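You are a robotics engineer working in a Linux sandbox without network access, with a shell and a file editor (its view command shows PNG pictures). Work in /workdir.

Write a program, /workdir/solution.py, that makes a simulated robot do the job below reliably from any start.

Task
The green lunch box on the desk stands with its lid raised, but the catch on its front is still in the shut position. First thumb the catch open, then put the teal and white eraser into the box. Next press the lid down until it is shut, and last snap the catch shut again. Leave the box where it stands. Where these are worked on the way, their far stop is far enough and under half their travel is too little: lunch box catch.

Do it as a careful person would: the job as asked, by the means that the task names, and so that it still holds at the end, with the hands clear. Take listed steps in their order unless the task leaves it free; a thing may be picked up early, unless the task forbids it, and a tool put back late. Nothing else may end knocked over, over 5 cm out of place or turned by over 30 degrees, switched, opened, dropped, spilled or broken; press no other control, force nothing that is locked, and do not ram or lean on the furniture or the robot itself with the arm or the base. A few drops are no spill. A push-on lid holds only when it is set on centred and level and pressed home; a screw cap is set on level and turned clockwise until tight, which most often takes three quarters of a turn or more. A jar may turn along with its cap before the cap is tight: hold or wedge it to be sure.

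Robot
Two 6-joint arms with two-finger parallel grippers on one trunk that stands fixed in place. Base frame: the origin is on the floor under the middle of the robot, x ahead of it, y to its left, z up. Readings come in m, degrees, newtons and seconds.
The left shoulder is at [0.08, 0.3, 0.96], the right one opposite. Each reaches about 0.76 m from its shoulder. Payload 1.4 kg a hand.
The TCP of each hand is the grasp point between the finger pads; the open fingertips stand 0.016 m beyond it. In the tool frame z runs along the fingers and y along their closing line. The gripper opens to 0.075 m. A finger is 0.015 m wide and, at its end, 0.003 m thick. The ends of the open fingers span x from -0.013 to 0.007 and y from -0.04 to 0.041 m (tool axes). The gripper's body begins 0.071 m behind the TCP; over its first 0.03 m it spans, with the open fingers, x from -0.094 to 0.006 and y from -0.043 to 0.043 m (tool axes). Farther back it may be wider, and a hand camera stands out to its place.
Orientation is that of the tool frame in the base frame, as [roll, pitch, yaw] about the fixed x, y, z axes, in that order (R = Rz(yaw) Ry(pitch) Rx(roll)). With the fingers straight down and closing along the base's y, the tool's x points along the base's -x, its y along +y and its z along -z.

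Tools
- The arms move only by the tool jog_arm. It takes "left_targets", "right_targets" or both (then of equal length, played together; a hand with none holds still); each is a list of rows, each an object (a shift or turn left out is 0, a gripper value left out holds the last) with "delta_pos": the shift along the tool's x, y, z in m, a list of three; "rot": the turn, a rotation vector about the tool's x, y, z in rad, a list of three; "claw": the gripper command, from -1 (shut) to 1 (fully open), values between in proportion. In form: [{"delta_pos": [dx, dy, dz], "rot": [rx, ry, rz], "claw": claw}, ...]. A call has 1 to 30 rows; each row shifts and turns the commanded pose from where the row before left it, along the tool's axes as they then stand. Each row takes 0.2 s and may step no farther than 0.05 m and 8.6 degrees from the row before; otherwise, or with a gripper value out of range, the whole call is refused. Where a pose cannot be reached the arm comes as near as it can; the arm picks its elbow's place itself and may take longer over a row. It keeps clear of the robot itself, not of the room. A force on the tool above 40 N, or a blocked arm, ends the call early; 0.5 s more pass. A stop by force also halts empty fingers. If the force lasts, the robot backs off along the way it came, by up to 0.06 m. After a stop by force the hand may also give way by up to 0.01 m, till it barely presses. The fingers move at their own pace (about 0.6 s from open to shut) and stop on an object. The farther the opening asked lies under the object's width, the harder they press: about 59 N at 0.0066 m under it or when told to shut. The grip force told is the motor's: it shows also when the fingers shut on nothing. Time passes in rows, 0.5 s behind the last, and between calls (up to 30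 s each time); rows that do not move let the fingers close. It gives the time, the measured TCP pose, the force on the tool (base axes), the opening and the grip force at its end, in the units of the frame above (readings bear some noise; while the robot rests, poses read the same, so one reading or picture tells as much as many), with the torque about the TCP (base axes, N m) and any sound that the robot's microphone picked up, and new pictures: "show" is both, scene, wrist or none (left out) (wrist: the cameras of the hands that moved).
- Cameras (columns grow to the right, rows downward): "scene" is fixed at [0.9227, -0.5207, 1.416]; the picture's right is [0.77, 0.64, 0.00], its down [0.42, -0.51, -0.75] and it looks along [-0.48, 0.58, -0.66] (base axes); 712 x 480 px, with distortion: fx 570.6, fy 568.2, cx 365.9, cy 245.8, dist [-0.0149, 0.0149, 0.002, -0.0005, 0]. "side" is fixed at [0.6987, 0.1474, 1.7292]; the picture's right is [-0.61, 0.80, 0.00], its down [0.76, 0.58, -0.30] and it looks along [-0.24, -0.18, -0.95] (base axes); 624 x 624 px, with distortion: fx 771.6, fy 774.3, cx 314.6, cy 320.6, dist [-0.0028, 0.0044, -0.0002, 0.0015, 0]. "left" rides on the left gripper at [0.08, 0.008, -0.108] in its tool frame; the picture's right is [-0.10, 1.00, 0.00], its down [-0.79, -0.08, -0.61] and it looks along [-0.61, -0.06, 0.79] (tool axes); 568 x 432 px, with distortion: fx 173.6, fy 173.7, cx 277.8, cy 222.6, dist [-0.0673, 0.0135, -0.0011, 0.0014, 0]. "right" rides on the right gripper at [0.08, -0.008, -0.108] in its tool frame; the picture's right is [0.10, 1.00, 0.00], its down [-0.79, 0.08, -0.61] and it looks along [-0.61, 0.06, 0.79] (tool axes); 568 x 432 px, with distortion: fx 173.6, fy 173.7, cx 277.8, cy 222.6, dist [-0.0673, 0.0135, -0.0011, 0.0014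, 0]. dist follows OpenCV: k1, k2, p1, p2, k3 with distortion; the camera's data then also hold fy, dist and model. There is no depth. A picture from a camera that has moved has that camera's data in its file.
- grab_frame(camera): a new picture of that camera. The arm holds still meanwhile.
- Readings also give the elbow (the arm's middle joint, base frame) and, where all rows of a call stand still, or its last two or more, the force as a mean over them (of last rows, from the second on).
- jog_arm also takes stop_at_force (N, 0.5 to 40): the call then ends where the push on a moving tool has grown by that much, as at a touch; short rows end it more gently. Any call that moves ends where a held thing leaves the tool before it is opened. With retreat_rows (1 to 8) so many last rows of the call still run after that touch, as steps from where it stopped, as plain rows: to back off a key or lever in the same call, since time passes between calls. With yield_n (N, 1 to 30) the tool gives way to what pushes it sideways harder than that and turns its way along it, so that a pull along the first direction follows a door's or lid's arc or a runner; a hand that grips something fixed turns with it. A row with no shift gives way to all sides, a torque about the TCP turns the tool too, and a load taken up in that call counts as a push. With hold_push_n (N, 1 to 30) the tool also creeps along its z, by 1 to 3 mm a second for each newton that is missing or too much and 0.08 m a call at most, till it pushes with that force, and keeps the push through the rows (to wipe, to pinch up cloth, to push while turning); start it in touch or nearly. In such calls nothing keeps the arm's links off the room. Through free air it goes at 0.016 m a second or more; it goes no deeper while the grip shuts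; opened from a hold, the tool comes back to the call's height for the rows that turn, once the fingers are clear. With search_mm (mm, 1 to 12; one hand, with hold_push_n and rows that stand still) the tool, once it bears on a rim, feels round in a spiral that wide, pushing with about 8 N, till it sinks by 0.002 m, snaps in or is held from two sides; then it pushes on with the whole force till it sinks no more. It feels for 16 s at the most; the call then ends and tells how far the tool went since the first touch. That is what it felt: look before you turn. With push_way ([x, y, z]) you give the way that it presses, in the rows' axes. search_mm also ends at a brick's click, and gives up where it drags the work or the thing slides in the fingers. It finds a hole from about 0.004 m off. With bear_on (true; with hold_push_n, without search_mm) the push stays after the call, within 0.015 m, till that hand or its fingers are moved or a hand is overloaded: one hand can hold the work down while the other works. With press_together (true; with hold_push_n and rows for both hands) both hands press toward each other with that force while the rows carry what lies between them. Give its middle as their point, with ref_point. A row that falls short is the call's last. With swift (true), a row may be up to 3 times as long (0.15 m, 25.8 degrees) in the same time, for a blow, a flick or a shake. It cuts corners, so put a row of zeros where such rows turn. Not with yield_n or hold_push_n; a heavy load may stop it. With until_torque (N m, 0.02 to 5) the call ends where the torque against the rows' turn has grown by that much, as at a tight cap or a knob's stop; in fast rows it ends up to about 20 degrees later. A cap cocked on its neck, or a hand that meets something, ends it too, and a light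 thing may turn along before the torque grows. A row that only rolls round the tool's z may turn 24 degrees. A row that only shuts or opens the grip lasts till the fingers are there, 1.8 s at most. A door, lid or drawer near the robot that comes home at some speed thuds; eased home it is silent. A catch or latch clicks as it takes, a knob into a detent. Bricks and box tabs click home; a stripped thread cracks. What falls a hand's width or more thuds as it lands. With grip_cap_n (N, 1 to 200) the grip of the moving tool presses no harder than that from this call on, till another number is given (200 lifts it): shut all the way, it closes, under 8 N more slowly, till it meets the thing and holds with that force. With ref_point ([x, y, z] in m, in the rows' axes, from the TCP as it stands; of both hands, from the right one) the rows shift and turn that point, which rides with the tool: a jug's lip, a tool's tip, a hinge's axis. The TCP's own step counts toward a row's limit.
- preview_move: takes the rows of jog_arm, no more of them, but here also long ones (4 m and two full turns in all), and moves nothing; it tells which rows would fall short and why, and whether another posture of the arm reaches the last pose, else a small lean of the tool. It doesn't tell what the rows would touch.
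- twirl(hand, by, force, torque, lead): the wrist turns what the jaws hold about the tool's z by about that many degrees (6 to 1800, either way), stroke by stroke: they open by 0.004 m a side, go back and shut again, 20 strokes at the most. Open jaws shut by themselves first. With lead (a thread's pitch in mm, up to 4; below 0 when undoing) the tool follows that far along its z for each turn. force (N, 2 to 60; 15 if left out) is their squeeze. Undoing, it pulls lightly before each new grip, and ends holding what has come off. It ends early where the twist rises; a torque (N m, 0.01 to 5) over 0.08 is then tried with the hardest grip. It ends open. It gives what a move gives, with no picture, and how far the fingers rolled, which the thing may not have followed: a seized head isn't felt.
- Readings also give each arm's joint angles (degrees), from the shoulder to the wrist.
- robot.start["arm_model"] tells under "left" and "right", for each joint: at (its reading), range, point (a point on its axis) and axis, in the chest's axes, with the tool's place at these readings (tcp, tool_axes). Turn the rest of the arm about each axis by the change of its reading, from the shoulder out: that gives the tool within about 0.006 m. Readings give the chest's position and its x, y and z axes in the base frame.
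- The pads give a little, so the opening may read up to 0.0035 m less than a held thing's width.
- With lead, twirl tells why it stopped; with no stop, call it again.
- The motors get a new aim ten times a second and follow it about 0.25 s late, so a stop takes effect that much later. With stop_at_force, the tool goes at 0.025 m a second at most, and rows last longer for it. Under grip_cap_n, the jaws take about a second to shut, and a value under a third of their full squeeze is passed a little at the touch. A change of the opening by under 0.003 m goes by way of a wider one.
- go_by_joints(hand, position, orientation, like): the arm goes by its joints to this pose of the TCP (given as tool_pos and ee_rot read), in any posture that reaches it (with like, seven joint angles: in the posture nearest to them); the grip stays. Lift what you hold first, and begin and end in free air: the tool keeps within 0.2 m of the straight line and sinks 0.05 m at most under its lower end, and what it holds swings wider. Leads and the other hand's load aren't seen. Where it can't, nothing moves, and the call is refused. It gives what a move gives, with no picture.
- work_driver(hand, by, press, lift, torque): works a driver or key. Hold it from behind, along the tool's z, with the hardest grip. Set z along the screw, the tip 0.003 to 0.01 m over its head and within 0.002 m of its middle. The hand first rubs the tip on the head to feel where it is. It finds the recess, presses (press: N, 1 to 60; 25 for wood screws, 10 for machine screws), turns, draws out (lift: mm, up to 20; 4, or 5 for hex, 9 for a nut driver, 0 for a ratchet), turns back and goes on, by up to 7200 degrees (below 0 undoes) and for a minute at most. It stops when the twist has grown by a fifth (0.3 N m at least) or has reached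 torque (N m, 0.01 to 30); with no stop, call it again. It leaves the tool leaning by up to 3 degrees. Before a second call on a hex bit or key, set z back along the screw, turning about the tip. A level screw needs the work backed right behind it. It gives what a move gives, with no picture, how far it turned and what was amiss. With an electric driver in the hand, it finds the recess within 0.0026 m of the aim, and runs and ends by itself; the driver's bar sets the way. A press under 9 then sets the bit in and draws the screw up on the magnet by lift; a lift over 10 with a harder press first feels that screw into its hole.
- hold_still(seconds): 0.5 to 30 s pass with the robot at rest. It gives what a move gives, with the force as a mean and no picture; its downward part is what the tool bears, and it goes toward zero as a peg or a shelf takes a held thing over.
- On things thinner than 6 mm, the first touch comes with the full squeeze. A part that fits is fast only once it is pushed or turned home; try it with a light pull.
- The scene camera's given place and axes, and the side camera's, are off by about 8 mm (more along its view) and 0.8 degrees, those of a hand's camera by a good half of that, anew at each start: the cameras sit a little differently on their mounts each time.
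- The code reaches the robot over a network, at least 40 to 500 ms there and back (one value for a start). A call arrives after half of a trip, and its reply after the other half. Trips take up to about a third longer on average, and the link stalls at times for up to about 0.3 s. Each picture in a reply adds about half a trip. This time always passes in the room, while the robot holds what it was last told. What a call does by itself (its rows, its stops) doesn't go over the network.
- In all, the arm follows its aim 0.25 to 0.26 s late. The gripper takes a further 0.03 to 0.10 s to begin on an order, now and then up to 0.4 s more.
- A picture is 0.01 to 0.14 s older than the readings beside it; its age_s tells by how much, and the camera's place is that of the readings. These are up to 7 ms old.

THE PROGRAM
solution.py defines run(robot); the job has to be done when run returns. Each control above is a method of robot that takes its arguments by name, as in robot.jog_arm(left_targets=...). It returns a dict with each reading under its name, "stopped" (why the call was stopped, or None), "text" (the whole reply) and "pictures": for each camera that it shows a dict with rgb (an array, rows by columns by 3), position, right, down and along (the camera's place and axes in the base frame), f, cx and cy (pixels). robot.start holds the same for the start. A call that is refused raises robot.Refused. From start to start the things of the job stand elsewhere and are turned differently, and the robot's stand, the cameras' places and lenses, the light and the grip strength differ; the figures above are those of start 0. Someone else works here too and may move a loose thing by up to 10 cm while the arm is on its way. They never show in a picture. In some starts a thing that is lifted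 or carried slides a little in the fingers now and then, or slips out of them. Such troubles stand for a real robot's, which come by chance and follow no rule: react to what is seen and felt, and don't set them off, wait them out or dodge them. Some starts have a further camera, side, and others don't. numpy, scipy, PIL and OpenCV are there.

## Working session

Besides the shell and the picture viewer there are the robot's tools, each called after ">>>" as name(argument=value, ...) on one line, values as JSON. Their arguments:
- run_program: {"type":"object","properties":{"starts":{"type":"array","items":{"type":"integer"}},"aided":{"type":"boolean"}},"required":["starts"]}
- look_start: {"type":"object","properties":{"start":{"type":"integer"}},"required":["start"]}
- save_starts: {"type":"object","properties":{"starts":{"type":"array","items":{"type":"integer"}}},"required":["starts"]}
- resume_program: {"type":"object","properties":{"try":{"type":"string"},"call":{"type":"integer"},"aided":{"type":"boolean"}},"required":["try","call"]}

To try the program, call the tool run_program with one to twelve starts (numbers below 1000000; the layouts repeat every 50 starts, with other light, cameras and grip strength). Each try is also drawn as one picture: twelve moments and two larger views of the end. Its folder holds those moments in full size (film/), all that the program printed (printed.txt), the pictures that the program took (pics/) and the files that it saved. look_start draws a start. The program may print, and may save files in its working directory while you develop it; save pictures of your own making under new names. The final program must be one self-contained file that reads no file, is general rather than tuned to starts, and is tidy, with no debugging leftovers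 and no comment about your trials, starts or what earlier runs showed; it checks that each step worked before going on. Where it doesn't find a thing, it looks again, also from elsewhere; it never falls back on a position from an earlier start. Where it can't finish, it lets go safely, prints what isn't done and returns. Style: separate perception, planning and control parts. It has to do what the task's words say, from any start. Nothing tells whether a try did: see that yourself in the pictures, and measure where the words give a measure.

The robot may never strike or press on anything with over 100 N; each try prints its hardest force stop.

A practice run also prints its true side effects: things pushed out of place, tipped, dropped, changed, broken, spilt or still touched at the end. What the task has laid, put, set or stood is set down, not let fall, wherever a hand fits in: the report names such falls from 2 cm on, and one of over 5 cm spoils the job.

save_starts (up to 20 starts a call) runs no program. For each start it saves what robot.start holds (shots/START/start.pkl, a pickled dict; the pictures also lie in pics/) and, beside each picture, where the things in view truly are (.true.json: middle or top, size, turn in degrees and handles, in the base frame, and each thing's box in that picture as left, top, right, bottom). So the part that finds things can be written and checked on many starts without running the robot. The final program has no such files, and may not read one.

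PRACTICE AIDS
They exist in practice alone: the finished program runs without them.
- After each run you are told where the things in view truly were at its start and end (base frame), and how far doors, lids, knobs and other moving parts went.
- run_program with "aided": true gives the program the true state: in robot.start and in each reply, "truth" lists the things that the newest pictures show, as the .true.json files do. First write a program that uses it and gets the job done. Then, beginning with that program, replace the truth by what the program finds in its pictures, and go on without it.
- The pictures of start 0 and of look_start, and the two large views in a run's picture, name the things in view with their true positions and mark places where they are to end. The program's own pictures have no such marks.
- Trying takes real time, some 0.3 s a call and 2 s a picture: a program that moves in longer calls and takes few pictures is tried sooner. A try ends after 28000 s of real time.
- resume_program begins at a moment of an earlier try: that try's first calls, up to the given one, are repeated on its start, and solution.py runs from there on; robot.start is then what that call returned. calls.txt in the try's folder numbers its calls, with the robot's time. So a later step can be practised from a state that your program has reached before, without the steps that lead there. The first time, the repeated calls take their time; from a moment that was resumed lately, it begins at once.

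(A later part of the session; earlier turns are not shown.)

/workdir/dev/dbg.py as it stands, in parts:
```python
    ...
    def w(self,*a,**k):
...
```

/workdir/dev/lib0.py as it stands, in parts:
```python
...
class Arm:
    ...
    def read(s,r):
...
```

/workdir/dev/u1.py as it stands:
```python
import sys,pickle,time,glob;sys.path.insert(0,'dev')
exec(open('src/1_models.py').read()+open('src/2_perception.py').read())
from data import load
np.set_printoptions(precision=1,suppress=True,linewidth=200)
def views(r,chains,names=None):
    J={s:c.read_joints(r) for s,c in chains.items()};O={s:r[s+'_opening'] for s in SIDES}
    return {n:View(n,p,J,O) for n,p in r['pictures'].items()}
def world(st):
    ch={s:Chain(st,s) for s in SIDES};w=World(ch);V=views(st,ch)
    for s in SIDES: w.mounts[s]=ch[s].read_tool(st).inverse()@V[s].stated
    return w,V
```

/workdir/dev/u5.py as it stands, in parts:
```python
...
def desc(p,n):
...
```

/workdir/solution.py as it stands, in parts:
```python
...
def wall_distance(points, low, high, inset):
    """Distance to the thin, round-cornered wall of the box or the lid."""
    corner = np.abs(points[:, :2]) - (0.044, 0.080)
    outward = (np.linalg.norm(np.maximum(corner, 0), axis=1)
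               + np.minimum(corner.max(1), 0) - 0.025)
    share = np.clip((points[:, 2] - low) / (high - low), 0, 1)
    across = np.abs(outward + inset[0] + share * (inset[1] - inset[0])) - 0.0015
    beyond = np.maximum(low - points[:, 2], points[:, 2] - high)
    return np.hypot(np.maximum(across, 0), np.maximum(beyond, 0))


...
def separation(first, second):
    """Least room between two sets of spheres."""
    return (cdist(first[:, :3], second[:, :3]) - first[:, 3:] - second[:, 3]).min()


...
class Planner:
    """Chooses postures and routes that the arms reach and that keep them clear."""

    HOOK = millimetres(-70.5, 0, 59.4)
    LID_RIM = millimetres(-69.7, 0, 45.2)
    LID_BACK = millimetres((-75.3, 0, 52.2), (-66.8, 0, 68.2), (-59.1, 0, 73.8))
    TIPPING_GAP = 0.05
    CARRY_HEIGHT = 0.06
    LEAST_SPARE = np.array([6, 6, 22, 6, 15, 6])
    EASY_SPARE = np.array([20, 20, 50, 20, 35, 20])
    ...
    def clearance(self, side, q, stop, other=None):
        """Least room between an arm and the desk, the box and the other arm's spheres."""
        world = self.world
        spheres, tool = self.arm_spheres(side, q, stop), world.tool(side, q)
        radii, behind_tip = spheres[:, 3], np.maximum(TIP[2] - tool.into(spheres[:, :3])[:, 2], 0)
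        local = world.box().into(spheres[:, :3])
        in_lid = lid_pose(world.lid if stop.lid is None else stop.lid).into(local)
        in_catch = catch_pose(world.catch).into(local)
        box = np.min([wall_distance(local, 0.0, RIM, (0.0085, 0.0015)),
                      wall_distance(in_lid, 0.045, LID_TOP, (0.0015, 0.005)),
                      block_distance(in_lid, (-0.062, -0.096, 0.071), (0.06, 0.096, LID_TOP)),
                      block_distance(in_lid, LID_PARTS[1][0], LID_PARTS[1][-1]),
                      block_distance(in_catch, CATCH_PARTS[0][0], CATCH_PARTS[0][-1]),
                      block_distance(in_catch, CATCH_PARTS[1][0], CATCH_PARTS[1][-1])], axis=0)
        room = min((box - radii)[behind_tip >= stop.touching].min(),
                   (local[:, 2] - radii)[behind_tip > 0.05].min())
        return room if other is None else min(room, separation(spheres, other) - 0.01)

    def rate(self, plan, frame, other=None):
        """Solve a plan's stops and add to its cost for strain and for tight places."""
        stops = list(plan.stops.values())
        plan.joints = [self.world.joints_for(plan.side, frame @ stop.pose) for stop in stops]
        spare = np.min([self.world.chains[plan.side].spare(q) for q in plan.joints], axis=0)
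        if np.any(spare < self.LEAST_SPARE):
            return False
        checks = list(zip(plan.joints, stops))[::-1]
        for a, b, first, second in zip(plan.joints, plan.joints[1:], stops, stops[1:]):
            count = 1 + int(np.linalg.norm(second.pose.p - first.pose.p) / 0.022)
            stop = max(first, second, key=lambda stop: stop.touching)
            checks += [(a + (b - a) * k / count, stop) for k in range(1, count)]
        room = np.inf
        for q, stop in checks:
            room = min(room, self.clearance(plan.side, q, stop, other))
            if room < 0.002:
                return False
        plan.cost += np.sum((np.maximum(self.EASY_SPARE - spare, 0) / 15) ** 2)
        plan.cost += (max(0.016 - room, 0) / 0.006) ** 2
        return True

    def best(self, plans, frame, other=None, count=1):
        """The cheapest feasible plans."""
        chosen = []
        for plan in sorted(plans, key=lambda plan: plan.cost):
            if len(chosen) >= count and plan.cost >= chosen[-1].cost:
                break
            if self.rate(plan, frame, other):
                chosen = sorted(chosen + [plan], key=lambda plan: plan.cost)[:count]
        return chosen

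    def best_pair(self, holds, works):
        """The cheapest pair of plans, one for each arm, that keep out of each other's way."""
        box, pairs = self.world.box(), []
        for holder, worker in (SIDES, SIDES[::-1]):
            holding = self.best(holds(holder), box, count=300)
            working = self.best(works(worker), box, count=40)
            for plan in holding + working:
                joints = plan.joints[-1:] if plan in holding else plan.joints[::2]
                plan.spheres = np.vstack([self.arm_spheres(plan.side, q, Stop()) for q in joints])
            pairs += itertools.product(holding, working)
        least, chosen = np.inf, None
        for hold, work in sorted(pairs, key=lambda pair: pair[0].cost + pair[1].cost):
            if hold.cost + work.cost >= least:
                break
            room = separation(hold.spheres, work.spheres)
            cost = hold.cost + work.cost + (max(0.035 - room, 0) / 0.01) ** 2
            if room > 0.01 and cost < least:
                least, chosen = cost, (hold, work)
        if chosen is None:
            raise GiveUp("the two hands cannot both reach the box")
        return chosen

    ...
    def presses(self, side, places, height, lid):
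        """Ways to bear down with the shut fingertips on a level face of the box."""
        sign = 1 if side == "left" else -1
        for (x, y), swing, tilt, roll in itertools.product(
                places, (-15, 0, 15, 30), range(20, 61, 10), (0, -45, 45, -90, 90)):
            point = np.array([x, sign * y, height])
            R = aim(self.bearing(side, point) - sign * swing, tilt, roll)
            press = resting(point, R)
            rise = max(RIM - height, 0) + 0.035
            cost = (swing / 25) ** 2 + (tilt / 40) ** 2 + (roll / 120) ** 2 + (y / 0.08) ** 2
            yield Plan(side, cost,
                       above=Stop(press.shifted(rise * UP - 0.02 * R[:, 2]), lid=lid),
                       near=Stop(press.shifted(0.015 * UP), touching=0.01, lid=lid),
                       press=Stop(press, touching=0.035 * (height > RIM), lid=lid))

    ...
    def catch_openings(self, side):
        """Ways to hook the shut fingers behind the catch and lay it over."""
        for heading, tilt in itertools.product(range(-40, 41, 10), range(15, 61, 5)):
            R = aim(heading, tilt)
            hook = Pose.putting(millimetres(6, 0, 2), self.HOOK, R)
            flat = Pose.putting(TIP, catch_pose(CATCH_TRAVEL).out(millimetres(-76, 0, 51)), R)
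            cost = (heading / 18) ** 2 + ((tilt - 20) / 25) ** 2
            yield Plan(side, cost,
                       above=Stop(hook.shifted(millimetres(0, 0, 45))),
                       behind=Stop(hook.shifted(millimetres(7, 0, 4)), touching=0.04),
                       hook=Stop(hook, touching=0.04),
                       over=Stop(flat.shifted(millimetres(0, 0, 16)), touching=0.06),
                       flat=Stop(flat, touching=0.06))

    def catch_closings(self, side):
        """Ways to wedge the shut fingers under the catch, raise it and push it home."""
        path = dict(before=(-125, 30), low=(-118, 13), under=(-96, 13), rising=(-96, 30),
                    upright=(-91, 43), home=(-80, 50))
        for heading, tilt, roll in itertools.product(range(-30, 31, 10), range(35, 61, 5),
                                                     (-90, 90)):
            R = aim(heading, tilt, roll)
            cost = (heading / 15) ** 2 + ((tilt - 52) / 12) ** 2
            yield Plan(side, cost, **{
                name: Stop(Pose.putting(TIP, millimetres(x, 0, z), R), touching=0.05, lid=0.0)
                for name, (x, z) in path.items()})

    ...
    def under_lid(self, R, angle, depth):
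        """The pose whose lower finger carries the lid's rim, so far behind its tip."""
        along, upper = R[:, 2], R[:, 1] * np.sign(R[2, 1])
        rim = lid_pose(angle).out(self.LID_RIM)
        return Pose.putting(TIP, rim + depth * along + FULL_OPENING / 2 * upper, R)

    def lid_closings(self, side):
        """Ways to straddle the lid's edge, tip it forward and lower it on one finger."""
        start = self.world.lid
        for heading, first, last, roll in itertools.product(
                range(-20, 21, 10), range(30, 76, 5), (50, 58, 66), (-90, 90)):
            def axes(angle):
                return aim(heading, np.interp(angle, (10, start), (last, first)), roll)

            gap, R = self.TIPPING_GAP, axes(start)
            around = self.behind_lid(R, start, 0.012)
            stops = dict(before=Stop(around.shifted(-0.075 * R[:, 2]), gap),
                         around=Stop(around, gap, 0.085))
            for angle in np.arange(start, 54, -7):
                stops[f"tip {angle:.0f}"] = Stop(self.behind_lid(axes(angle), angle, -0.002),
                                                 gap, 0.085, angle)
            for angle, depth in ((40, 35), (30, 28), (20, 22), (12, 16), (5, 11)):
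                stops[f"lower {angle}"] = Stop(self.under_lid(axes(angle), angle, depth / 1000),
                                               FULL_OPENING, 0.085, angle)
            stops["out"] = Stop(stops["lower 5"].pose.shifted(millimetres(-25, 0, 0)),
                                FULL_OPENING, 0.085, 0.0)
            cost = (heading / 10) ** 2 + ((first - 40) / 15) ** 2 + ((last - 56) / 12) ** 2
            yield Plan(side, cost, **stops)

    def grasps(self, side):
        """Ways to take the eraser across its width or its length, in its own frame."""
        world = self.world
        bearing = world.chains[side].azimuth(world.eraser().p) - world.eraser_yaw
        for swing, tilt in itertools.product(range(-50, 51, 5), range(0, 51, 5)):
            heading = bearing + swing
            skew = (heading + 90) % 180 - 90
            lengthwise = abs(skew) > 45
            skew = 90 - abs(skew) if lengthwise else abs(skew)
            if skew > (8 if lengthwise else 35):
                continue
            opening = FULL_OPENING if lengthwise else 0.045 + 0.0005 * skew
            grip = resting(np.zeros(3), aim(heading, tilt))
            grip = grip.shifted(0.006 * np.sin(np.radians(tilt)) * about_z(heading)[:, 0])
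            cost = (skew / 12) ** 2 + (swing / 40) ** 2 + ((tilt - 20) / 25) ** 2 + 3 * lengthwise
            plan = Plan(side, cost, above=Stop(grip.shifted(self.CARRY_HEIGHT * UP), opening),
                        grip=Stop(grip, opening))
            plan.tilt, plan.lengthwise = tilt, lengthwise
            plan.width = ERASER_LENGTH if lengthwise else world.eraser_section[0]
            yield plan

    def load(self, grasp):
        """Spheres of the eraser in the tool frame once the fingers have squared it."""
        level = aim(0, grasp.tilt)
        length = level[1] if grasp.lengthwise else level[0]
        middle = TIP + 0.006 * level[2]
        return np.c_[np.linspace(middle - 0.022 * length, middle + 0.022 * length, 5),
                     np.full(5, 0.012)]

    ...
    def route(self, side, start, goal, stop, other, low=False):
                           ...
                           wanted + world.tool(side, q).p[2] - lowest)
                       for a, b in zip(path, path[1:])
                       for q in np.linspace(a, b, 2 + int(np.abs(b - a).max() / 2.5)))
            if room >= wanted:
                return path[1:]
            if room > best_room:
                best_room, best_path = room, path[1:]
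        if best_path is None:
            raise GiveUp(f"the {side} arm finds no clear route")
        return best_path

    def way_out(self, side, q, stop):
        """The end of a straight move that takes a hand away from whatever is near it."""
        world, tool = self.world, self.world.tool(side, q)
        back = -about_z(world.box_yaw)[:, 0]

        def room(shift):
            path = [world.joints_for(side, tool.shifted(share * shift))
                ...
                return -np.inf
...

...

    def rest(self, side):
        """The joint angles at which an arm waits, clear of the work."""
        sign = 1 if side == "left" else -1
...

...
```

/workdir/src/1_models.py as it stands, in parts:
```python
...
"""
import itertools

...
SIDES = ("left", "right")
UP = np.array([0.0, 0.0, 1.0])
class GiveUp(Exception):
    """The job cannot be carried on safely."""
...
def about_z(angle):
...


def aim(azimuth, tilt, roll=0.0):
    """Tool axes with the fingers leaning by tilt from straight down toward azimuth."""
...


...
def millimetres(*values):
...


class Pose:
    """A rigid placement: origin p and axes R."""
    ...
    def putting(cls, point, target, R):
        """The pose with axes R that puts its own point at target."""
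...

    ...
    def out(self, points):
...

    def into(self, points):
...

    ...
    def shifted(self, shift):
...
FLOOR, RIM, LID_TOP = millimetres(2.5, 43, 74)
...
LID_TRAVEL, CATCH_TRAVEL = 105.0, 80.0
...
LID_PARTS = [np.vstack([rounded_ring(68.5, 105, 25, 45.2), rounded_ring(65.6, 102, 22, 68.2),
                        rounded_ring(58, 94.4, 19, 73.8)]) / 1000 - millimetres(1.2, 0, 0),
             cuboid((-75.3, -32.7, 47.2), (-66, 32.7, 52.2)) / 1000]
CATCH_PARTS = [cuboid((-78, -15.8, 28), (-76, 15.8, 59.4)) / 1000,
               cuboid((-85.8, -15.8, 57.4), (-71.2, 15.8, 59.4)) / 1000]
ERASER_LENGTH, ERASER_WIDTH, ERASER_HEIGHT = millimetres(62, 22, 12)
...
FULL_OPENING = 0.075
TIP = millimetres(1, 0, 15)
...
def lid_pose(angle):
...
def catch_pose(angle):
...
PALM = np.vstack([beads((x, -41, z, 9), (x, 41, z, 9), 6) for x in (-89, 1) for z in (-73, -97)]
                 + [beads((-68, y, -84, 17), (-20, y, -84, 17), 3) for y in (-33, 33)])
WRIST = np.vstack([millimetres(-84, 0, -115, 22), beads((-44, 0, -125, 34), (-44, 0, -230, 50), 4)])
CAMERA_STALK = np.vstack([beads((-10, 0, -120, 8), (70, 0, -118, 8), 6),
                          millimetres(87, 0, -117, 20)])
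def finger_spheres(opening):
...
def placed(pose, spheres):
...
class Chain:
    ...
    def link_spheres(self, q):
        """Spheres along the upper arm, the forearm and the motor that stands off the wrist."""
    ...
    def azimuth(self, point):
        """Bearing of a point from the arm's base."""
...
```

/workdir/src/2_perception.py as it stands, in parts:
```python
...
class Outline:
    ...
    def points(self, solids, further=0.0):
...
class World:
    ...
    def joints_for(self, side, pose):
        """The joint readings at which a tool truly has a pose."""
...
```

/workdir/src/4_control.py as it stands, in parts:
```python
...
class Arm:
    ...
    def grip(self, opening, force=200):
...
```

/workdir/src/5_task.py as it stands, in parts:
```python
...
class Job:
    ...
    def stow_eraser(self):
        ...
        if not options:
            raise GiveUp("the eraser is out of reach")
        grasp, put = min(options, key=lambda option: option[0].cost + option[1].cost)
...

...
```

```bash
cd /workdir; cat > src/3_planning.py <<'E'
# --------------------------------------------------------------------------------------
# Planning
# --------------------------------------------------------------------------------------

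def wall_distance(points, low, high, inset):
    """Distance to the thin, round-cornered wall of the box or the lid."""
    corner = np.abs(points[:, :2]) - (0.044, 0.080)
    outward = (np.linalg.norm(np.maximum(corner, 0), axis=1)
               + np.minimum(corner.max(1), 0) - 0.025)
    share = np.clip((points[:, 2] - low) / (high - low), 0, 1)
    across = np.abs(outward + inset[0] + share * (inset[1] - inset[0])) - 0.0015
    beyond = np.maximum(low - points[:, 2], points[:, 2] - high)
    return np.hypot(np.maximum(across, 0), np.maximum(beyond, 0))


def block_distance(points, low, high):
    return np.linalg.norm(points - np.clip(points, low, high), axis=1)


def separation(first, second):
    """Least room between two sets of spheres."""
    return (cdist(first[:, :3], second[:, :3]) - first[:, 3:] - second[:, 3]).min()


def resting(point, R, opening=0.0):
    """The pose with axes R whose lower fingertip rests on a level face at a point."""
    height = 0.001 + 0.005 * abs(R[2, 0]) + (0.002 + opening / 2) * abs(R[2, 1])
    return Pose.putting(TIP, point + height * UP, R)


def outward_sign(side):
    return 1 if side == "left" else -1


def other_side(side):
    return SIDES[side == "left"]


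class Stop:
    """A tool pose to be passed, with the state of the hand and the lid at that moment.

    The first `touching` metres of the fingers are meant to meet the box.
    """

    def __init__(self, pose=None, opening=0.0, touching=0.0, lid=None, load=np.zeros((0, 4))):
        self.pose, self.opening, self.touching = pose, opening, touching
        self.lid, self.load = lid, load


class Plan:
    """Named stops of one arm in the frame of a thing, and what they cost."""

    def __init__(self, side, cost, grip=None, **stops):
        self.side, self.cost, self.grip, self.stops = side, cost, grip, stops
        self.joints = None

    def __getitem__(self, name):
        return self.stops[name].pose


class Grip(NamedTuple):
    """How a hand holds the eraser: its tilt when that lies level, and across which side."""

    side: str
    tilt: float
    lengthwise: bool

    def load(self):
        """Spheres of the eraser in the tool frame once the fingers have squared it."""
        level = aim(0, self.tilt)
        half = 0.022 * level[1 if self.lengthwise else 0]
        middle = TIP + 0.002 * level[2]
        return np.c_[np.linspace(middle - half, middle + half, 5), np.full(5, 0.012)]

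    def release_opening(self):
        return FULL_OPENING if self.lengthwise else ERASER_WIDTH + 0.016


class Planner:
    """Chooses postures and routes that the arms reach and that keep them clear."""

    HOOK = millimetres(-70.5, 0, 59.4)
    LID_RIM = millimetres(-69.7, 0, 45.2)
    LID_BACK = millimetres((-75.3, 0, 52.2), (-66.8, 0, 68.2), (-59.1, 0, 73.8))
    TIPPING_GAP = 0.05
    CARRY_HEIGHT = 0.062
    LEAST_SPARE = np.array([6, 6, 22, 6, 15, 6])
    EASY_SPARE = np.array([20, 20, 50, 20, 35, 20])

    def __init__(self, world):
        self.world = world

    def arm_spheres(self, side, q, stop):
        hand = np.vstack(finger_spheres(stop.opening) + [PALM, WRIST, CAMERA_STALK, stop.load])
        return np.vstack([placed(self.world.tool(side, q), hand)]
                         + self.world.chains[side].link_spheres(q))

    def clearance(self, side, q, stop, other=None):
        """Least room between an arm and the desk, the box and the other arm's spheres."""
        world = self.world
        spheres, tool = self.arm_spheres(side, q, stop), world.tool(side, q)
        behind_tip = np.maximum(TIP[2] - tool.into(spheres[:, :3])[:, 2], 0)
        local, radii = world.box().into(spheres[:, :3]), spheres[:, 3]
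        in_lid = lid_pose(world.lid if stop.lid is None else stop.lid).into(local)
        in_catch = catch_pose(world.catch).into(local)
        box = np.min([wall_distance(local, 0.0, RIM, (0.0085, 0.0015)),
                      wall_distance(in_lid, 0.045, LID_TOP, (0.0015, 0.005)),
                      block_distance(in_lid, (-0.062, -0.096, 0.071), (0.06, 0.096, LID_TOP)),
                      block_distance(in_lid, LID_PARTS[1][0], LID_PARTS[1][-1]),
                      block_distance(in_catch, CATCH_PARTS[0][0], CATCH_PARTS[0][-1]),
                      block_distance(in_catch, CATCH_PARTS[1][0], CATCH_PARTS[1][-1])], axis=0)
        room = min((box - radii)[behind_tip >= stop.touching].min(),
                   (local[:, 2] - radii)[behind_tip > 0.05].min())
        return room if other is None else min(room, separation(spheres, other) - 0.01)

    def rate(self, plan, frame):
        """Solve a plan's stops and add to its cost for strain and for tight places."""
        stops, plan.joints, spare = list(plan.stops.values()), [], np.inf
        for stop in stops:
            plan.joints.append(self.world.joints_for(plan.side, frame @ stop.pose))
            spare = np.minimum(spare, self.world.chains[plan.side].spare(plan.joints[-1]))
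            if np.any(spare < self.LEAST_SPARE):
                return False
        checks = list(zip(plan.joints, stops))[::-1]
        for a, b, first, second in zip(plan.joints, plan.joints[1:], stops, stops[1:]):
            count = 1 + int(np.linalg.norm(second.pose.p - first.pose.p) / 0.022)
            stop = max(first, second, key=lambda stop: stop.touching)
            checks += [(a + (b - a) * k / count, stop) for k in range(1, count)]
        room = np.inf
        for q, stop in checks:
            room = min(room, self.clearance(plan.side, q, stop))
            if room < 0.002:
                return False
        plan.cost += np.sum((np.maximum(self.EASY_SPARE - spare, 0) / 15) ** 2)
        plan.cost += (max(0.016 - room, 0) / 0.006) ** 2
        return True

    def best(self, plans, frame, count=1):
        """The cheapest feasible plans."""
        chosen = []
        for plan in sorted(plans, key=lambda plan: plan.cost):
            if len(chosen) >= count and plan.cost >= chosen[-1].cost:
                break
            if self.rate(plan, frame):
                chosen = sorted(chosen + [plan], key=lambda plan: plan.cost)[:count]
        return chosen

    def best_pair(self, holds, works):
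        """The cheapest plans to hold and to work that keep out of each other's way."""
        box, working = self.world.box(), {}
        for side in SIDES:
            working[side] = [
                (plan, np.vstack([self.arm_spheres(side, q, Stop()) for q in plan.joints[::2]]))
                for plan in self.best(works(side), box, count=20)]
        least, chosen = np.inf, None
        for hold in sorted(itertools.chain(*map(holds, SIDES)), key=lambda plan: plan.cost):
            partners = working[other_side(hold.side)]
            if partners and hold.cost + partners[0][0].cost < least and self.rate(hold, box):
                spheres = self.arm_spheres(hold.side, hold.joints[-1], Stop())
                for work, swept in partners:
                    if hold.cost + work.cost >= least:
                        break
                    room = separation(spheres, swept)
                    cost = hold.cost + work.cost + (max(0.035 - room, 0) / 0.01) ** 2
                    if room > 0.01 and cost < least:
                        least, chosen = cost, (hold, work)
        if chosen is None:
            raise GiveUp("the two hands cannot both reach the box")
        return chosen

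    def bearing(self, side, point):
        """The heading, in the box frame, along which an arm reaches a point of that frame."""
        world = self.world
        return world.chains[side].azimuth(world.box().out(point)) - world.box_yaw

    def presses(self, side, places, height):
        """Ways to bear down with the shut fingertips on a level face of the box."""
        sign, on_lid = outward_sign(side), height > RIM
        for x, y in places:
            point = np.array([x, sign * y, height])
            bearing = self.bearing(side, point)
            for swing, tilt, roll in itertools.product((-15, 0, 15, 30), range(20, 61, 10),
                                                       (0, -45, 45, -90, 90)):
                R = aim(bearing - sign * swing, tilt, roll)
                press, lid = resting(point, R), 0.0 if on_lid else None
                rise = (max(RIM - height, 0) + 0.03) * UP - 0.025 * R[:, 2]
                cost = (swing / 25) ** 2 + (tilt / 40) ** 2 + (roll / 120) ** 2 + (y / 0.08) ** 2
                yield Plan(side, cost, above=Stop(press.shifted(rise), lid=lid),
                           near=Stop(press.shifted(0.015 * UP), lid=lid),
                           press=Stop(press, touching=0.035 * on_lid, lid=lid))

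    def floor_holds(self, side):
        places = itertools.product((-0.025, -0.01, 0.01), (0.025, 0.045, 0.065))
        return self.presses(side, places, FLOOR)

    def lid_holds(self, side):
        return self.presses(side, itertools.product((-0.035, -0.015), (0.03, 0.06)), LID_TOP)

    def catch_openings(self, side):
        """Ways to hook the shut fingers behind the catch and lay it over."""
        plate = catch_pose(CATCH_TRAVEL).out(millimetres(-76, 0, 51))
        for heading, tilt in itertools.product(range(-40, 41, 10), range(15, 61, 5)):
            R = aim(heading, tilt)
            hook = Pose.putting(millimetres(6, 0, 2), self.HOOK, R)
            flat = Pose.putting(TIP, plate, R)
            cost = (heading / 18) ** 2 + ((tilt - 20) / 25) ** 2
            yield Plan(side, cost,
                       above=Stop(hook.shifted(millimetres(0, 0, 45))),
                       behind=Stop(hook.shifted(millimetres(7, 0, 4)), touching=0.04),
                       hook=Stop(hook, touching=0.04),
                       over=Stop(flat.shifted(millimetres(0, 0, 16)), touching=0.06),
                       flat=Stop(flat, touching=0.06))

    def catch_closings(self, side):
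        """Ways to wedge the shut fingers under the catch, raise it and push it home."""
        path = dict(before=(-125, 30), low=(-118, 13), under=(-96, 13), rising=(-96, 30),
                    upright=(-91, 43), home=(-80, 50))
        for heading, tilt, roll in itertools.product(range(-30, 31, 10), range(35, 61, 5),
                                                     (-90, 90)):
            R = aim(heading, tilt, roll)
            cost = (heading / 15) ** 2 + ((tilt - 52) / 12) ** 2
            yield Plan(side, cost, **{
                name: Stop(Pose.putting(TIP, millimetres(x, 0, z), R), touching=0.05, lid=0.0)
                for name, (x, z) in path.items()})

    def behind_lid(self, R, angle, corner, gap):
        """The pose whose upper finger passes by a gap over a corner of the lid's front."""
        along, upper = R[:, 2], R[:, 1] * np.sign(R[2, 1])
        point = lid_pose(angle).out(self.LID_BACK[corner])
        return Pose.putting(TIP, point + 0.017 * along + (gap - self.TIPPING_GAP / 2) * upper, R)

    def under_lid(self, R, angle, depth):
        """The pose whose lower finger carries the lid's rim, so far behind its tip."""
        along, upper = R[:, 2], R[:, 1] * np.sign(R[2, 1])
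        rim = lid_pose(angle).out(self.LID_RIM)
        return Pose.putting(TIP, rim + depth * along + FULL_OPENING / 2 * upper, R)

    def lid_closings(self, side, bite):
        """Ways to straddle the lid's edge, tip it forward and lower it on one finger."""
        start, gap = self.world.lid, self.TIPPING_GAP
        for heading, first, last, roll in itertools.product(
                range(-20, 21, 10), range(30, 81, 5), (50, 58, 66), (-90, 90)):
            def axes(angle):
                return aim(heading, np.interp(angle, (10, start), (last, first)), roll)

            R = axes(start)
            corner = np.argmax(lid_pose(start).out(self.LID_BACK) @ (R[:, 1] * np.sign(R[2, 1])))
            around = self.behind_lid(R, start, corner, 0.012)
            stops = dict(before=Stop(around.shifted(-0.07 * R[:, 2]), gap),
                         around=Stop(around, gap))
            for angle in np.arange(start, 52, -7):
                pose = self.behind_lid(axes(angle), angle, corner, -bite)
                stops[f"tip {angle:.0f}"] = Stop(pose, gap, 0.085, angle)
            for angle, depth in ((40, 35), (30, 28), (20, 22), (12, 16), (5, 11)):
                pose = self.under_lid(axes(angle), angle, depth / 1000)
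                stops[f"lower {angle}"] = Stop(pose, FULL_OPENING, 0.085, angle)
            stops["out"] = Stop(pose.shifted(millimetres(-25, 0, 0)), FULL_OPENING, 0.085, 0.0)
            cost = (heading / 10) ** 2 + ((first - 40) / 15) ** 2 + ((last - 56) / 12) ** 2
            yield Plan(side, cost, **stops)

    def grasps(self, side, eraser):
        """Ways to take the eraser across its width or its length, in its own frame."""
        yaw = np.degrees(np.arctan2(eraser.R[1, 0], eraser.R[0, 0]))
        bearing = self.world.chains[side].azimuth(eraser.p) - yaw
        for swing, tilt in itertools.product(range(-70, 71, 5), range(0, 51, 5)):
            heading = bearing + swing
            skew = abs((heading + 90) % 180 - 90)
            lengthwise = skew > 45
            skew = 90 - skew if lengthwise else skew
            if skew <= (8 if lengthwise else 40):
                opening = FULL_OPENING if lengthwise else 0.045 + 0.0005 * skew
                past_middle = 0.004 * np.sin(np.radians(tilt)) * about_z(heading)[:, 0]
                pose = resting(past_middle, aim(heading, tilt))
                cost = ((skew / 12) ** 2 + (swing / 40) ** 2 + ((tilt - 20) / 25) ** 2
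                        + 3 * lengthwise)
                yield Plan(side, cost, Grip(side, tilt, lengthwise),
                           above=Stop(pose.shifted(self.CARRY_HEIGHT * UP), opening),
                           down=Stop(pose, opening))

    def puts(self, grip, places, leans):
        """Ways to set the held eraser down at places of the box frame."""
        load, opening = grip.load(), grip.release_opening()
        for point, cost in places:
            bearing = self.bearing(grip.side, point)
            for swing, (pitch, roll) in itertools.product((-30, -15, 0, 15, 30), leans):
                R = aim(bearing + swing, grip.tilt + pitch, roll)
                pose = resting(point + 0.0004 * abs(pitch) * UP, R, opening)
                awkward = (swing / 40) ** 2 + (pitch / 8) ** 2 + (roll / 12) ** 2
                yield Plan(grip.side, cost + awkward, grip,
                           above=Stop(pose.shifted(self.CARRY_HEIGHT * UP), opening, load=load),
                           down=Stop(pose, opening, load=load))

    def put_in_box(self, grip):
        """The best way to set the held eraser on the floor of the box, or None."""
        places = [(np.array([x, y, FLOOR]), (x / 0.04) ** 2 + (y / 0.1) ** 2)
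                  for x in (-0.02, 0.0, 0.018) for y in (-0.04, -0.02, 0.0, 0.02, 0.04, 0.055)]
        leans = [(pitch, 0) for pitch in (-20, -10, 0, 5, 10, 20)]
        return next(iter(self.best(self.puts(grip, places, leans), self.world.box())), None)

    def transfer(self, sides, eraser, put_for):
        """The cheapest grasp that has a put to follow, with their cost, or None."""
        least, chosen = np.inf, None
        plans = itertools.chain(*(self.grasps(side, eraser) for side in sides))
        for grasp in sorted(plans, key=lambda plan: plan.cost):
            if grasp.cost < least and self.rate(grasp, eraser) and grasp.cost < least:
                put = put_for(grasp.grip)
                if put and grasp.cost + put.cost < least:
                    least, chosen = grasp.cost + put.cost, grasp
        return chosen and (least, chosen)

    def put_on_desk(self, grip, put_in_box):
        """The best way to leave the eraser beside the box for the other hand, or None."""
        box, options = self.world.box(), []
        places = [(box.into(box.p + (x, outward_sign(grip.side) * y, 0)), 0.0)
                  for x in (-0.025, 0.0) for y in (0.18, 0.22)]
        for put in self.best(self.puts(grip, places, [(0, 0)]), box, count=20):
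            tool = box @ put["down"]
            yaw = np.degrees(np.arctan2(tool.R[1, 1], tool.R[0, 1])) + 90 * (not grip.lengthwise)
            lying = Pose([*tool.out(TIP)[:2], self.world.desk], about_z(yaw))
            onward = self.transfer([other_side(grip.side)], lying, put_in_box)
            if onward:
                put.cost += onward[0]
                options.append(put)
        return min(options, key=lambda put: put.cost, default=None)

    def grasp(self, put_in_box):
        """The best grasp of the eraser, if need be for passing it to the other hand."""
        eraser = self.world.eraser()
        direct = self.transfer(SIDES, eraser, put_in_box)
        if direct:
            return direct[1]
        plans = itertools.chain(*(self.grasps(side, eraser) for side in SIDES))
        for grasp in self.best(plans, eraser, count=4):
            if self.put_on_desk(grasp.grip, put_in_box):
                return grasp
        raise GiveUp("the eraser is out of reach")

    def route(self, side, start, goal, stop, other):
        """Joint waypoints from start to goal that keep clear, by a detour if need be."""
        world = self.world
        first, last = world.tool(side, start), world.tool(side, goal)
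        back, outward = -world.box().R[:, 0], np.array([0, outward_sign(side), 0])
        middle = Pose((first.p + last.p) / 2, world.tool(side, (start + goal) / 2).R)
        detours = [[middle]] if len(stop.load) else [[]]
        for lift, retreat, aside in ((0.02, 0, 0), (0, 0.05, 0), (0.04, 0, 0), (0.04, 0.06, 0),
                                     (0, 0.1, 0.04), (0.08, 0.08, 0.06), (0.14, 0.1, 0.05)):
            shift = lift * UP + retreat * back + aside * outward
            ends = [first.shifted(shift), last.shifted(shift)]
            detours += [[middle.shifted(shift)], ends[:1], ends[1:], ends]
        wanted = min(0.013 if len(stop.load) else 0.025,
                     *(self.clearance(side, q, stop, other) - 0.002 for q in (start, goal)))
        lowest = min(first.p[2], last.p[2]) - 0.01
        best_room, best_path = min(wanted - 0.005, 0.0), None
        for detour in detours:
            path = [start] + [world.joints_for(side, pose) for pose in detour] + [goal]
            if any(np.any(world.chains[side].spare(q) < self.LEAST_SPARE) for q in path[1:-1]):
                continue
            room = np.inf
            for q in np.vstack([np.linspace(a, b, 2 + int(np.abs(b - a).max() / 2.5))
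                                for a, b in zip(path, path[1:])]):
                room = min(room, self.clearance(side, q, stop, other),
                           wanted + world.tool(side, q).p[2] - lowest)
                if room <= best_room:
                    break
            if room >= wanted:
                return path[1:]
            if room > best_room:
                best_room, best_path = room, path[1:]
        if best_path is None:
            raise GiveUp(f"the {side} arm finds no clear route")
        return best_path

    def way_out(self, side, q, stop):
        """The end of a straight move that takes a hand away from whatever is near it."""
        world, tool = self.world, self.world.tool(side, q)
        back = -world.box().R[:, 0]

        def room(shift):
            path = [world.joints_for(side, tool.shifted(share * shift))
                    for share in np.linspace(0.15, 1, 7)]
            if world.chains[side].spare(path[-1]).min() < 3:
                return -np.inf
            rooms = [self.clearance(side, q, stop) for q in path]
            return min(rooms) + 0.2 * min(rooms[-1], 0.03)

        shifts = [0.065 * UP, 0.065 * UP + 0.02 * back, -0.08 * tool.R[:, 2],
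                  0.04 * UP + 0.05 * back, 0.01 * UP + 0.06 * back]
        return tool.shifted(max(shifts, key=room))

    def rest(self, side, height=0.17, inward=5):
        """The joint angles at which an arm waits, clear of the work."""
        sign = outward_sign(side)
        pose = Pose([0.33, sign * 0.36, self.world.desk + height], aim(-sign * inward, 10))
        return self.world.joints_for(side, pose)

    def lookout(self, point):
        """A pose of either hand from which its camera sees a point of the desk, or None."""
        plans = []
        for side, swing, tilt, beyond, height in itertools.product(
                SIDES, (0, -25, 25), (10, 20, 30, 40), (0.0, -0.04, -0.08), (0.1, 0.15)):
            heading = self.world.chains[side].azimuth(point) + swing
            tip = point + height * UP + beyond * about_z(heading)[:, 0]
            cost = (swing / 25) ** 2 + (tilt / 25) ** 2 + (beyond / 0.06) ** 2 + 10 * height
            pose = Pose.putting(TIP, tip, aim(heading, tilt))
            plans.append(Plan(side, cost, look=Stop(pose, FULL_OPENING)))
        return next(iter(self.best(plans, Pose(np.zeros(3), np.eye(3)))), None)


E
sed -i 's/^import itertools$/import functools\nimport itertools\nfrom typing import NamedTuple/' src/1_models.py
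cat > dev/u7.py <<'E'
exec(open('dev/u5.py').read().split('for s in eval')[0])
rng=np.random.default_rng(int(sys.argv[2]))
for s in eval(sys.argv[1]):
    st,T,x=load(s);w,V=world(st);w.x[:4]=x;e=T['eraser'];P=Planner(w);t=time.time();o=f'{s} b{x[0]:.2f},{x[1]:.2f}'
    try: h,k=P.best_pair(P.floor_holds,P.catch_openings);o+=f' {h.side[0]}{h.cost:.0f}+{k.cost:.0f}'
    except GiveUp: o+=' NONE'
    t1=time.time()-t;w.x[4:6]=105,80;pib=functools.lru_cache(None)(P.put_in_box);o+=' |'
    for i in range(7):
        while True:
            a=rng.uniform(0,7);d=rng.uniform(.04,.1)*(i>0);w.x[6:9]=e['centre'][0]+d*np.cos(a),e['centre'][1]+d*np.sin(a),e['yaw']+rng.uniform(-30,30)*(i>0)
            l=w.box().into(w.eraser().p)
            if i==0 or (l[1]>.15 and w.x[6]>x[0]-.13): break
        try:
            g=P.grasp(pib);p=pib(g.grip);o+=f' {g.side[0]}{g.cost:.0f}+'+(f'{p.cost:.0f}' if p else 'RELAY')
        except GiveUp: o+=f' X({w.x[6]:.2f},{w.x[7]:.2f},{w.x[8]:.0f})'
    t2=time.time();b=P.best(itertools.chain(P.lid_closings('right',.004),P.lid_closings('left',.004)),w.box());o+=' | '+(desc(b[0],'around') if b else 'NONE');t2=time.time()-t2
    print(o,f'{t1:.0f},{t2:.0f}s',flush=True)
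E
export OMP_NUM_THREADS=1; (timeout 560 python3 dev/u7.py "range(18)" 1 > /tmp/a.txt 2>&1 & timeout 560 python3 dev/u7.py "range(18,35)" 2 > /tmp/b.txt 2>&1; wait); cat /tmp/a.txt /tmp/b.txt
```

```text
0 b0.66,-0.09 l5+2 | l5+6 l11+6 l9+6 l16+6 l5+6 r9+2 l3+6 | r6.7(127,-0 a0 t65 r90) 6,4s
1 b0.52,-0.05 l4+1 | r0+0 r2+1 r1+0 r1+1 r3+1 r0+0 l3+0 | r1.0(121,0 a0 t50 r-90) 13,3s
2 b0.46,-0.06 l4+1 | r0+0 r2+0 l4+1 r1+0 r2+0 r1+0 l3+0 | r2.1(121,0 a0 t50 r-90) 13,6s
3 b0.61,-0.10 l4+1 | l5+3 X(0.74,0.06,111) l4+3 l9+3 l4+3 l11+3 l7+3 | r1.2(121,-0 a0 t50 r90) 9,2s
4 b0.50,-0.09 l4+1 | l0+0 l7+2 l1+0 l2+0 l1+0 l1+0 l0+0 | r1.0(121,0 a0 t50 r-90) 15,3s
5 b0.57,-0.05 l4+1 | r1+0 l2+0 l3+0 r3+0 r0+0 r1+0 l2+0 | r1.7(121,-0 a0 t50 r90) 12,3s
6 b0.58,-0.09 l6+1 | l1+1 l2+1 l0+1 l1+1 l0+1 l1+1 l1+1 | r1.0(121,0 a0 t50 r-90) 13,1s
7 b0.54,-0.05 l4+1 | l0+0 l0+0 l0+0 l0+0 l1+0 l0+0 l1+0 | r1.0(121,0 a0 t50 r-90) 12,2s
8 b0.52,-0.15 l6+0 | r2+0 l3+0 r1+0 r1+0 l1+0 l2+0 l1+0 | r1.6(121,0 a0 t50 r-90) 14,5s
9 b0.54,-0.12 l4+1 | l1+0 l1+0 l1+0 l1+0 l0+0 l0+0 l1+0 | r1.1(121,0 a0 t50 r-90) 14,3s
10 b0.60,-0.18 r4+4 | r1+0 r3+0 r4+0 r3+0 r4+0 r1+0 r1+0 | r1.0(121,0 a0 t50 r-90) 8,2s
11 b0.57,-0.21 r5+6 | r8+2 l0+RELAY l1+RELAY l1+RELAY r2+0 l1+RELAY l0+RELAY | r1.4(121,0 a0 t50 r-90) 8,5s
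12 b0.61,-0.09 l5+1 | l4+2 l2+2 l3+1 l3+2 r1+0 l4+3 l4+3 | r1.5(123,-0 a0 t55 r90) 11,3s
13 b0.52,-0.15 r5+2 | r1+0 r1+0 l3+0 r2+0 r0+0 l4+1 l2+0 | r2.2(121,0 a0 t50 r-90) 16,6s
14 b0.50,-0.08 r5+2 | l2+0 l2+0 l4+0 l1+0 l2+0 l0+0 l3+0 | r1.6(121,0 a0 t50 r-90) 15,5s
15 b0.53,-0.14 l5+1 | l5+0 l9+2 l5+1 l4+1 l3+0 l4+0 l3+0 | r1.5(121,0 a0 t50 r-90) 12,4s
16 b0.54,-0.12 l4+0 | l4+0 l19+2 X(0.76,0.06,40) l11+2 X(0.70,0.00,49) l9+2 l3+0 | r1.0(121,0 a0 t50 r-90) 12,2s
17 b0.53,-0.20 l5+1 | r4+0 r8+0 r3+0 l9+5 l4+5 r4+0 l4+5 | r1.3(121,0 a0 t50 r-90) 8,5s
18 b0.56,-0.04 r4+0 | l4+0 l5+0 l3+0 l7+0 l3+0 l4+0 l1+0 | r2.3(121,1 a10 t50 r90) 14,4s
19 b0.50,-0.09 r5+2 | r0+0 r0+0 r2+0 r2+0 r1+0 r2+0 r0+0 | r1.6(121,0 a0 t50 r-90) 13,6s
20 b0.50,-0.17 l4+0 | l0+0 l1+1 l1+1 l1+0 l0+0 l0+0 l1+0 | r3.2(121,0 a0 t50 r-90) 12,6s
21 b0.58,-0.19 r5+4 | r0+0 r1+0 r0+0 r0+0 r0+0 r0+0 r0+0 | r1.2(121,0 a0 t50 r-90) 6,3s
22 b0.51,-0.09 l4+1 | l1+0 l0+0 r1+0 l0+0 l0+0 l1+0 l1+0 | r1.1(121,0 a0 t50 r-90) 10,3s
23 b0.59,-0.06 l4+1 | l1+0 l1+0 l0+0 l0+0 l1+0 l1+0 l0+0 | r1.3(121,-0 a0 t50 r90) 13,2s
24 b0.46,-0.15 l4+1 | l0+0 l2+0 l0+0 l1+0 l1+0 l0+0 l1+0 | r1.4(121,0 a0 t50 r-90) 14,3s
25 b0.52,-0.20 l4+1 | l1+2 l1+2 r1+0 l5+2 l1+2 l1+2 l5+2 | r3.2(121,0 a0 t50 r-90) 10,5s
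26 b0.56,-0.21 r4+4 | r1+0 r4+0 r2+0 r6+2 l1+6 r4+0 l12+6 | r1.5(121,0 a0 t50 r-90) 8,5s
27 b0.57,-0.15 r4+1 | l4+3 X(0.76,0.04,-129) l5+3 X(0.74,0.10,-80) l4+3 l4+3 l4+3 | r1.0(121,0 a0 t50 r-90) 15,2s
28 b0.45,-0.13 r5+3 | l3+0 l3+0 l1+0 r1+0 l3+0 l3+0 l2+0 | r4.1(121,-1 a-10 t50 r-90) 13,4s
29 b0.61,-0.10 l4+1 | l1+2 l1+2 l1+2 l1+2 l1+2 l1+2 l1+2 | r1.4(121,-0 a0 t50 r90) 11,2s
30 b0.51,-0.17 r4+1 | l1+0 l2+0 l0+1 l2+0 l2+0 l1+0 l1+0 | r1.2(121,0 a0 t50 r-90) 14,3s
31 b0.53,-0.13 l4+1 | l1+0 l0+0 l1+0 l1+0 l1+0 l2+0 l0+0 | r1.1(121,0 a0 t50 r-90) 13,3s
32 b0.47,-0.07 r4+1 | l3+0 l2+0 l1+0 l1+0 l3+0 l3+0 l2+0 | r1.0(121,0 a0 t50 r-90) 16,3s
33 b0.59,-0.10 l4+1 | r1+0 l0+1 r1+0 r1+0 r1+0 r1+0 l1+1 | r1.3(121,-0 a0 t50 r90) 12,3s
34 b0.53,-0.11 r4+2 | l3+0 l4+0 l4+0 l4+0 l1+0 l4+0 l1+0 | r1.5(121,0 a0 t50 r-90) 16,4s
```

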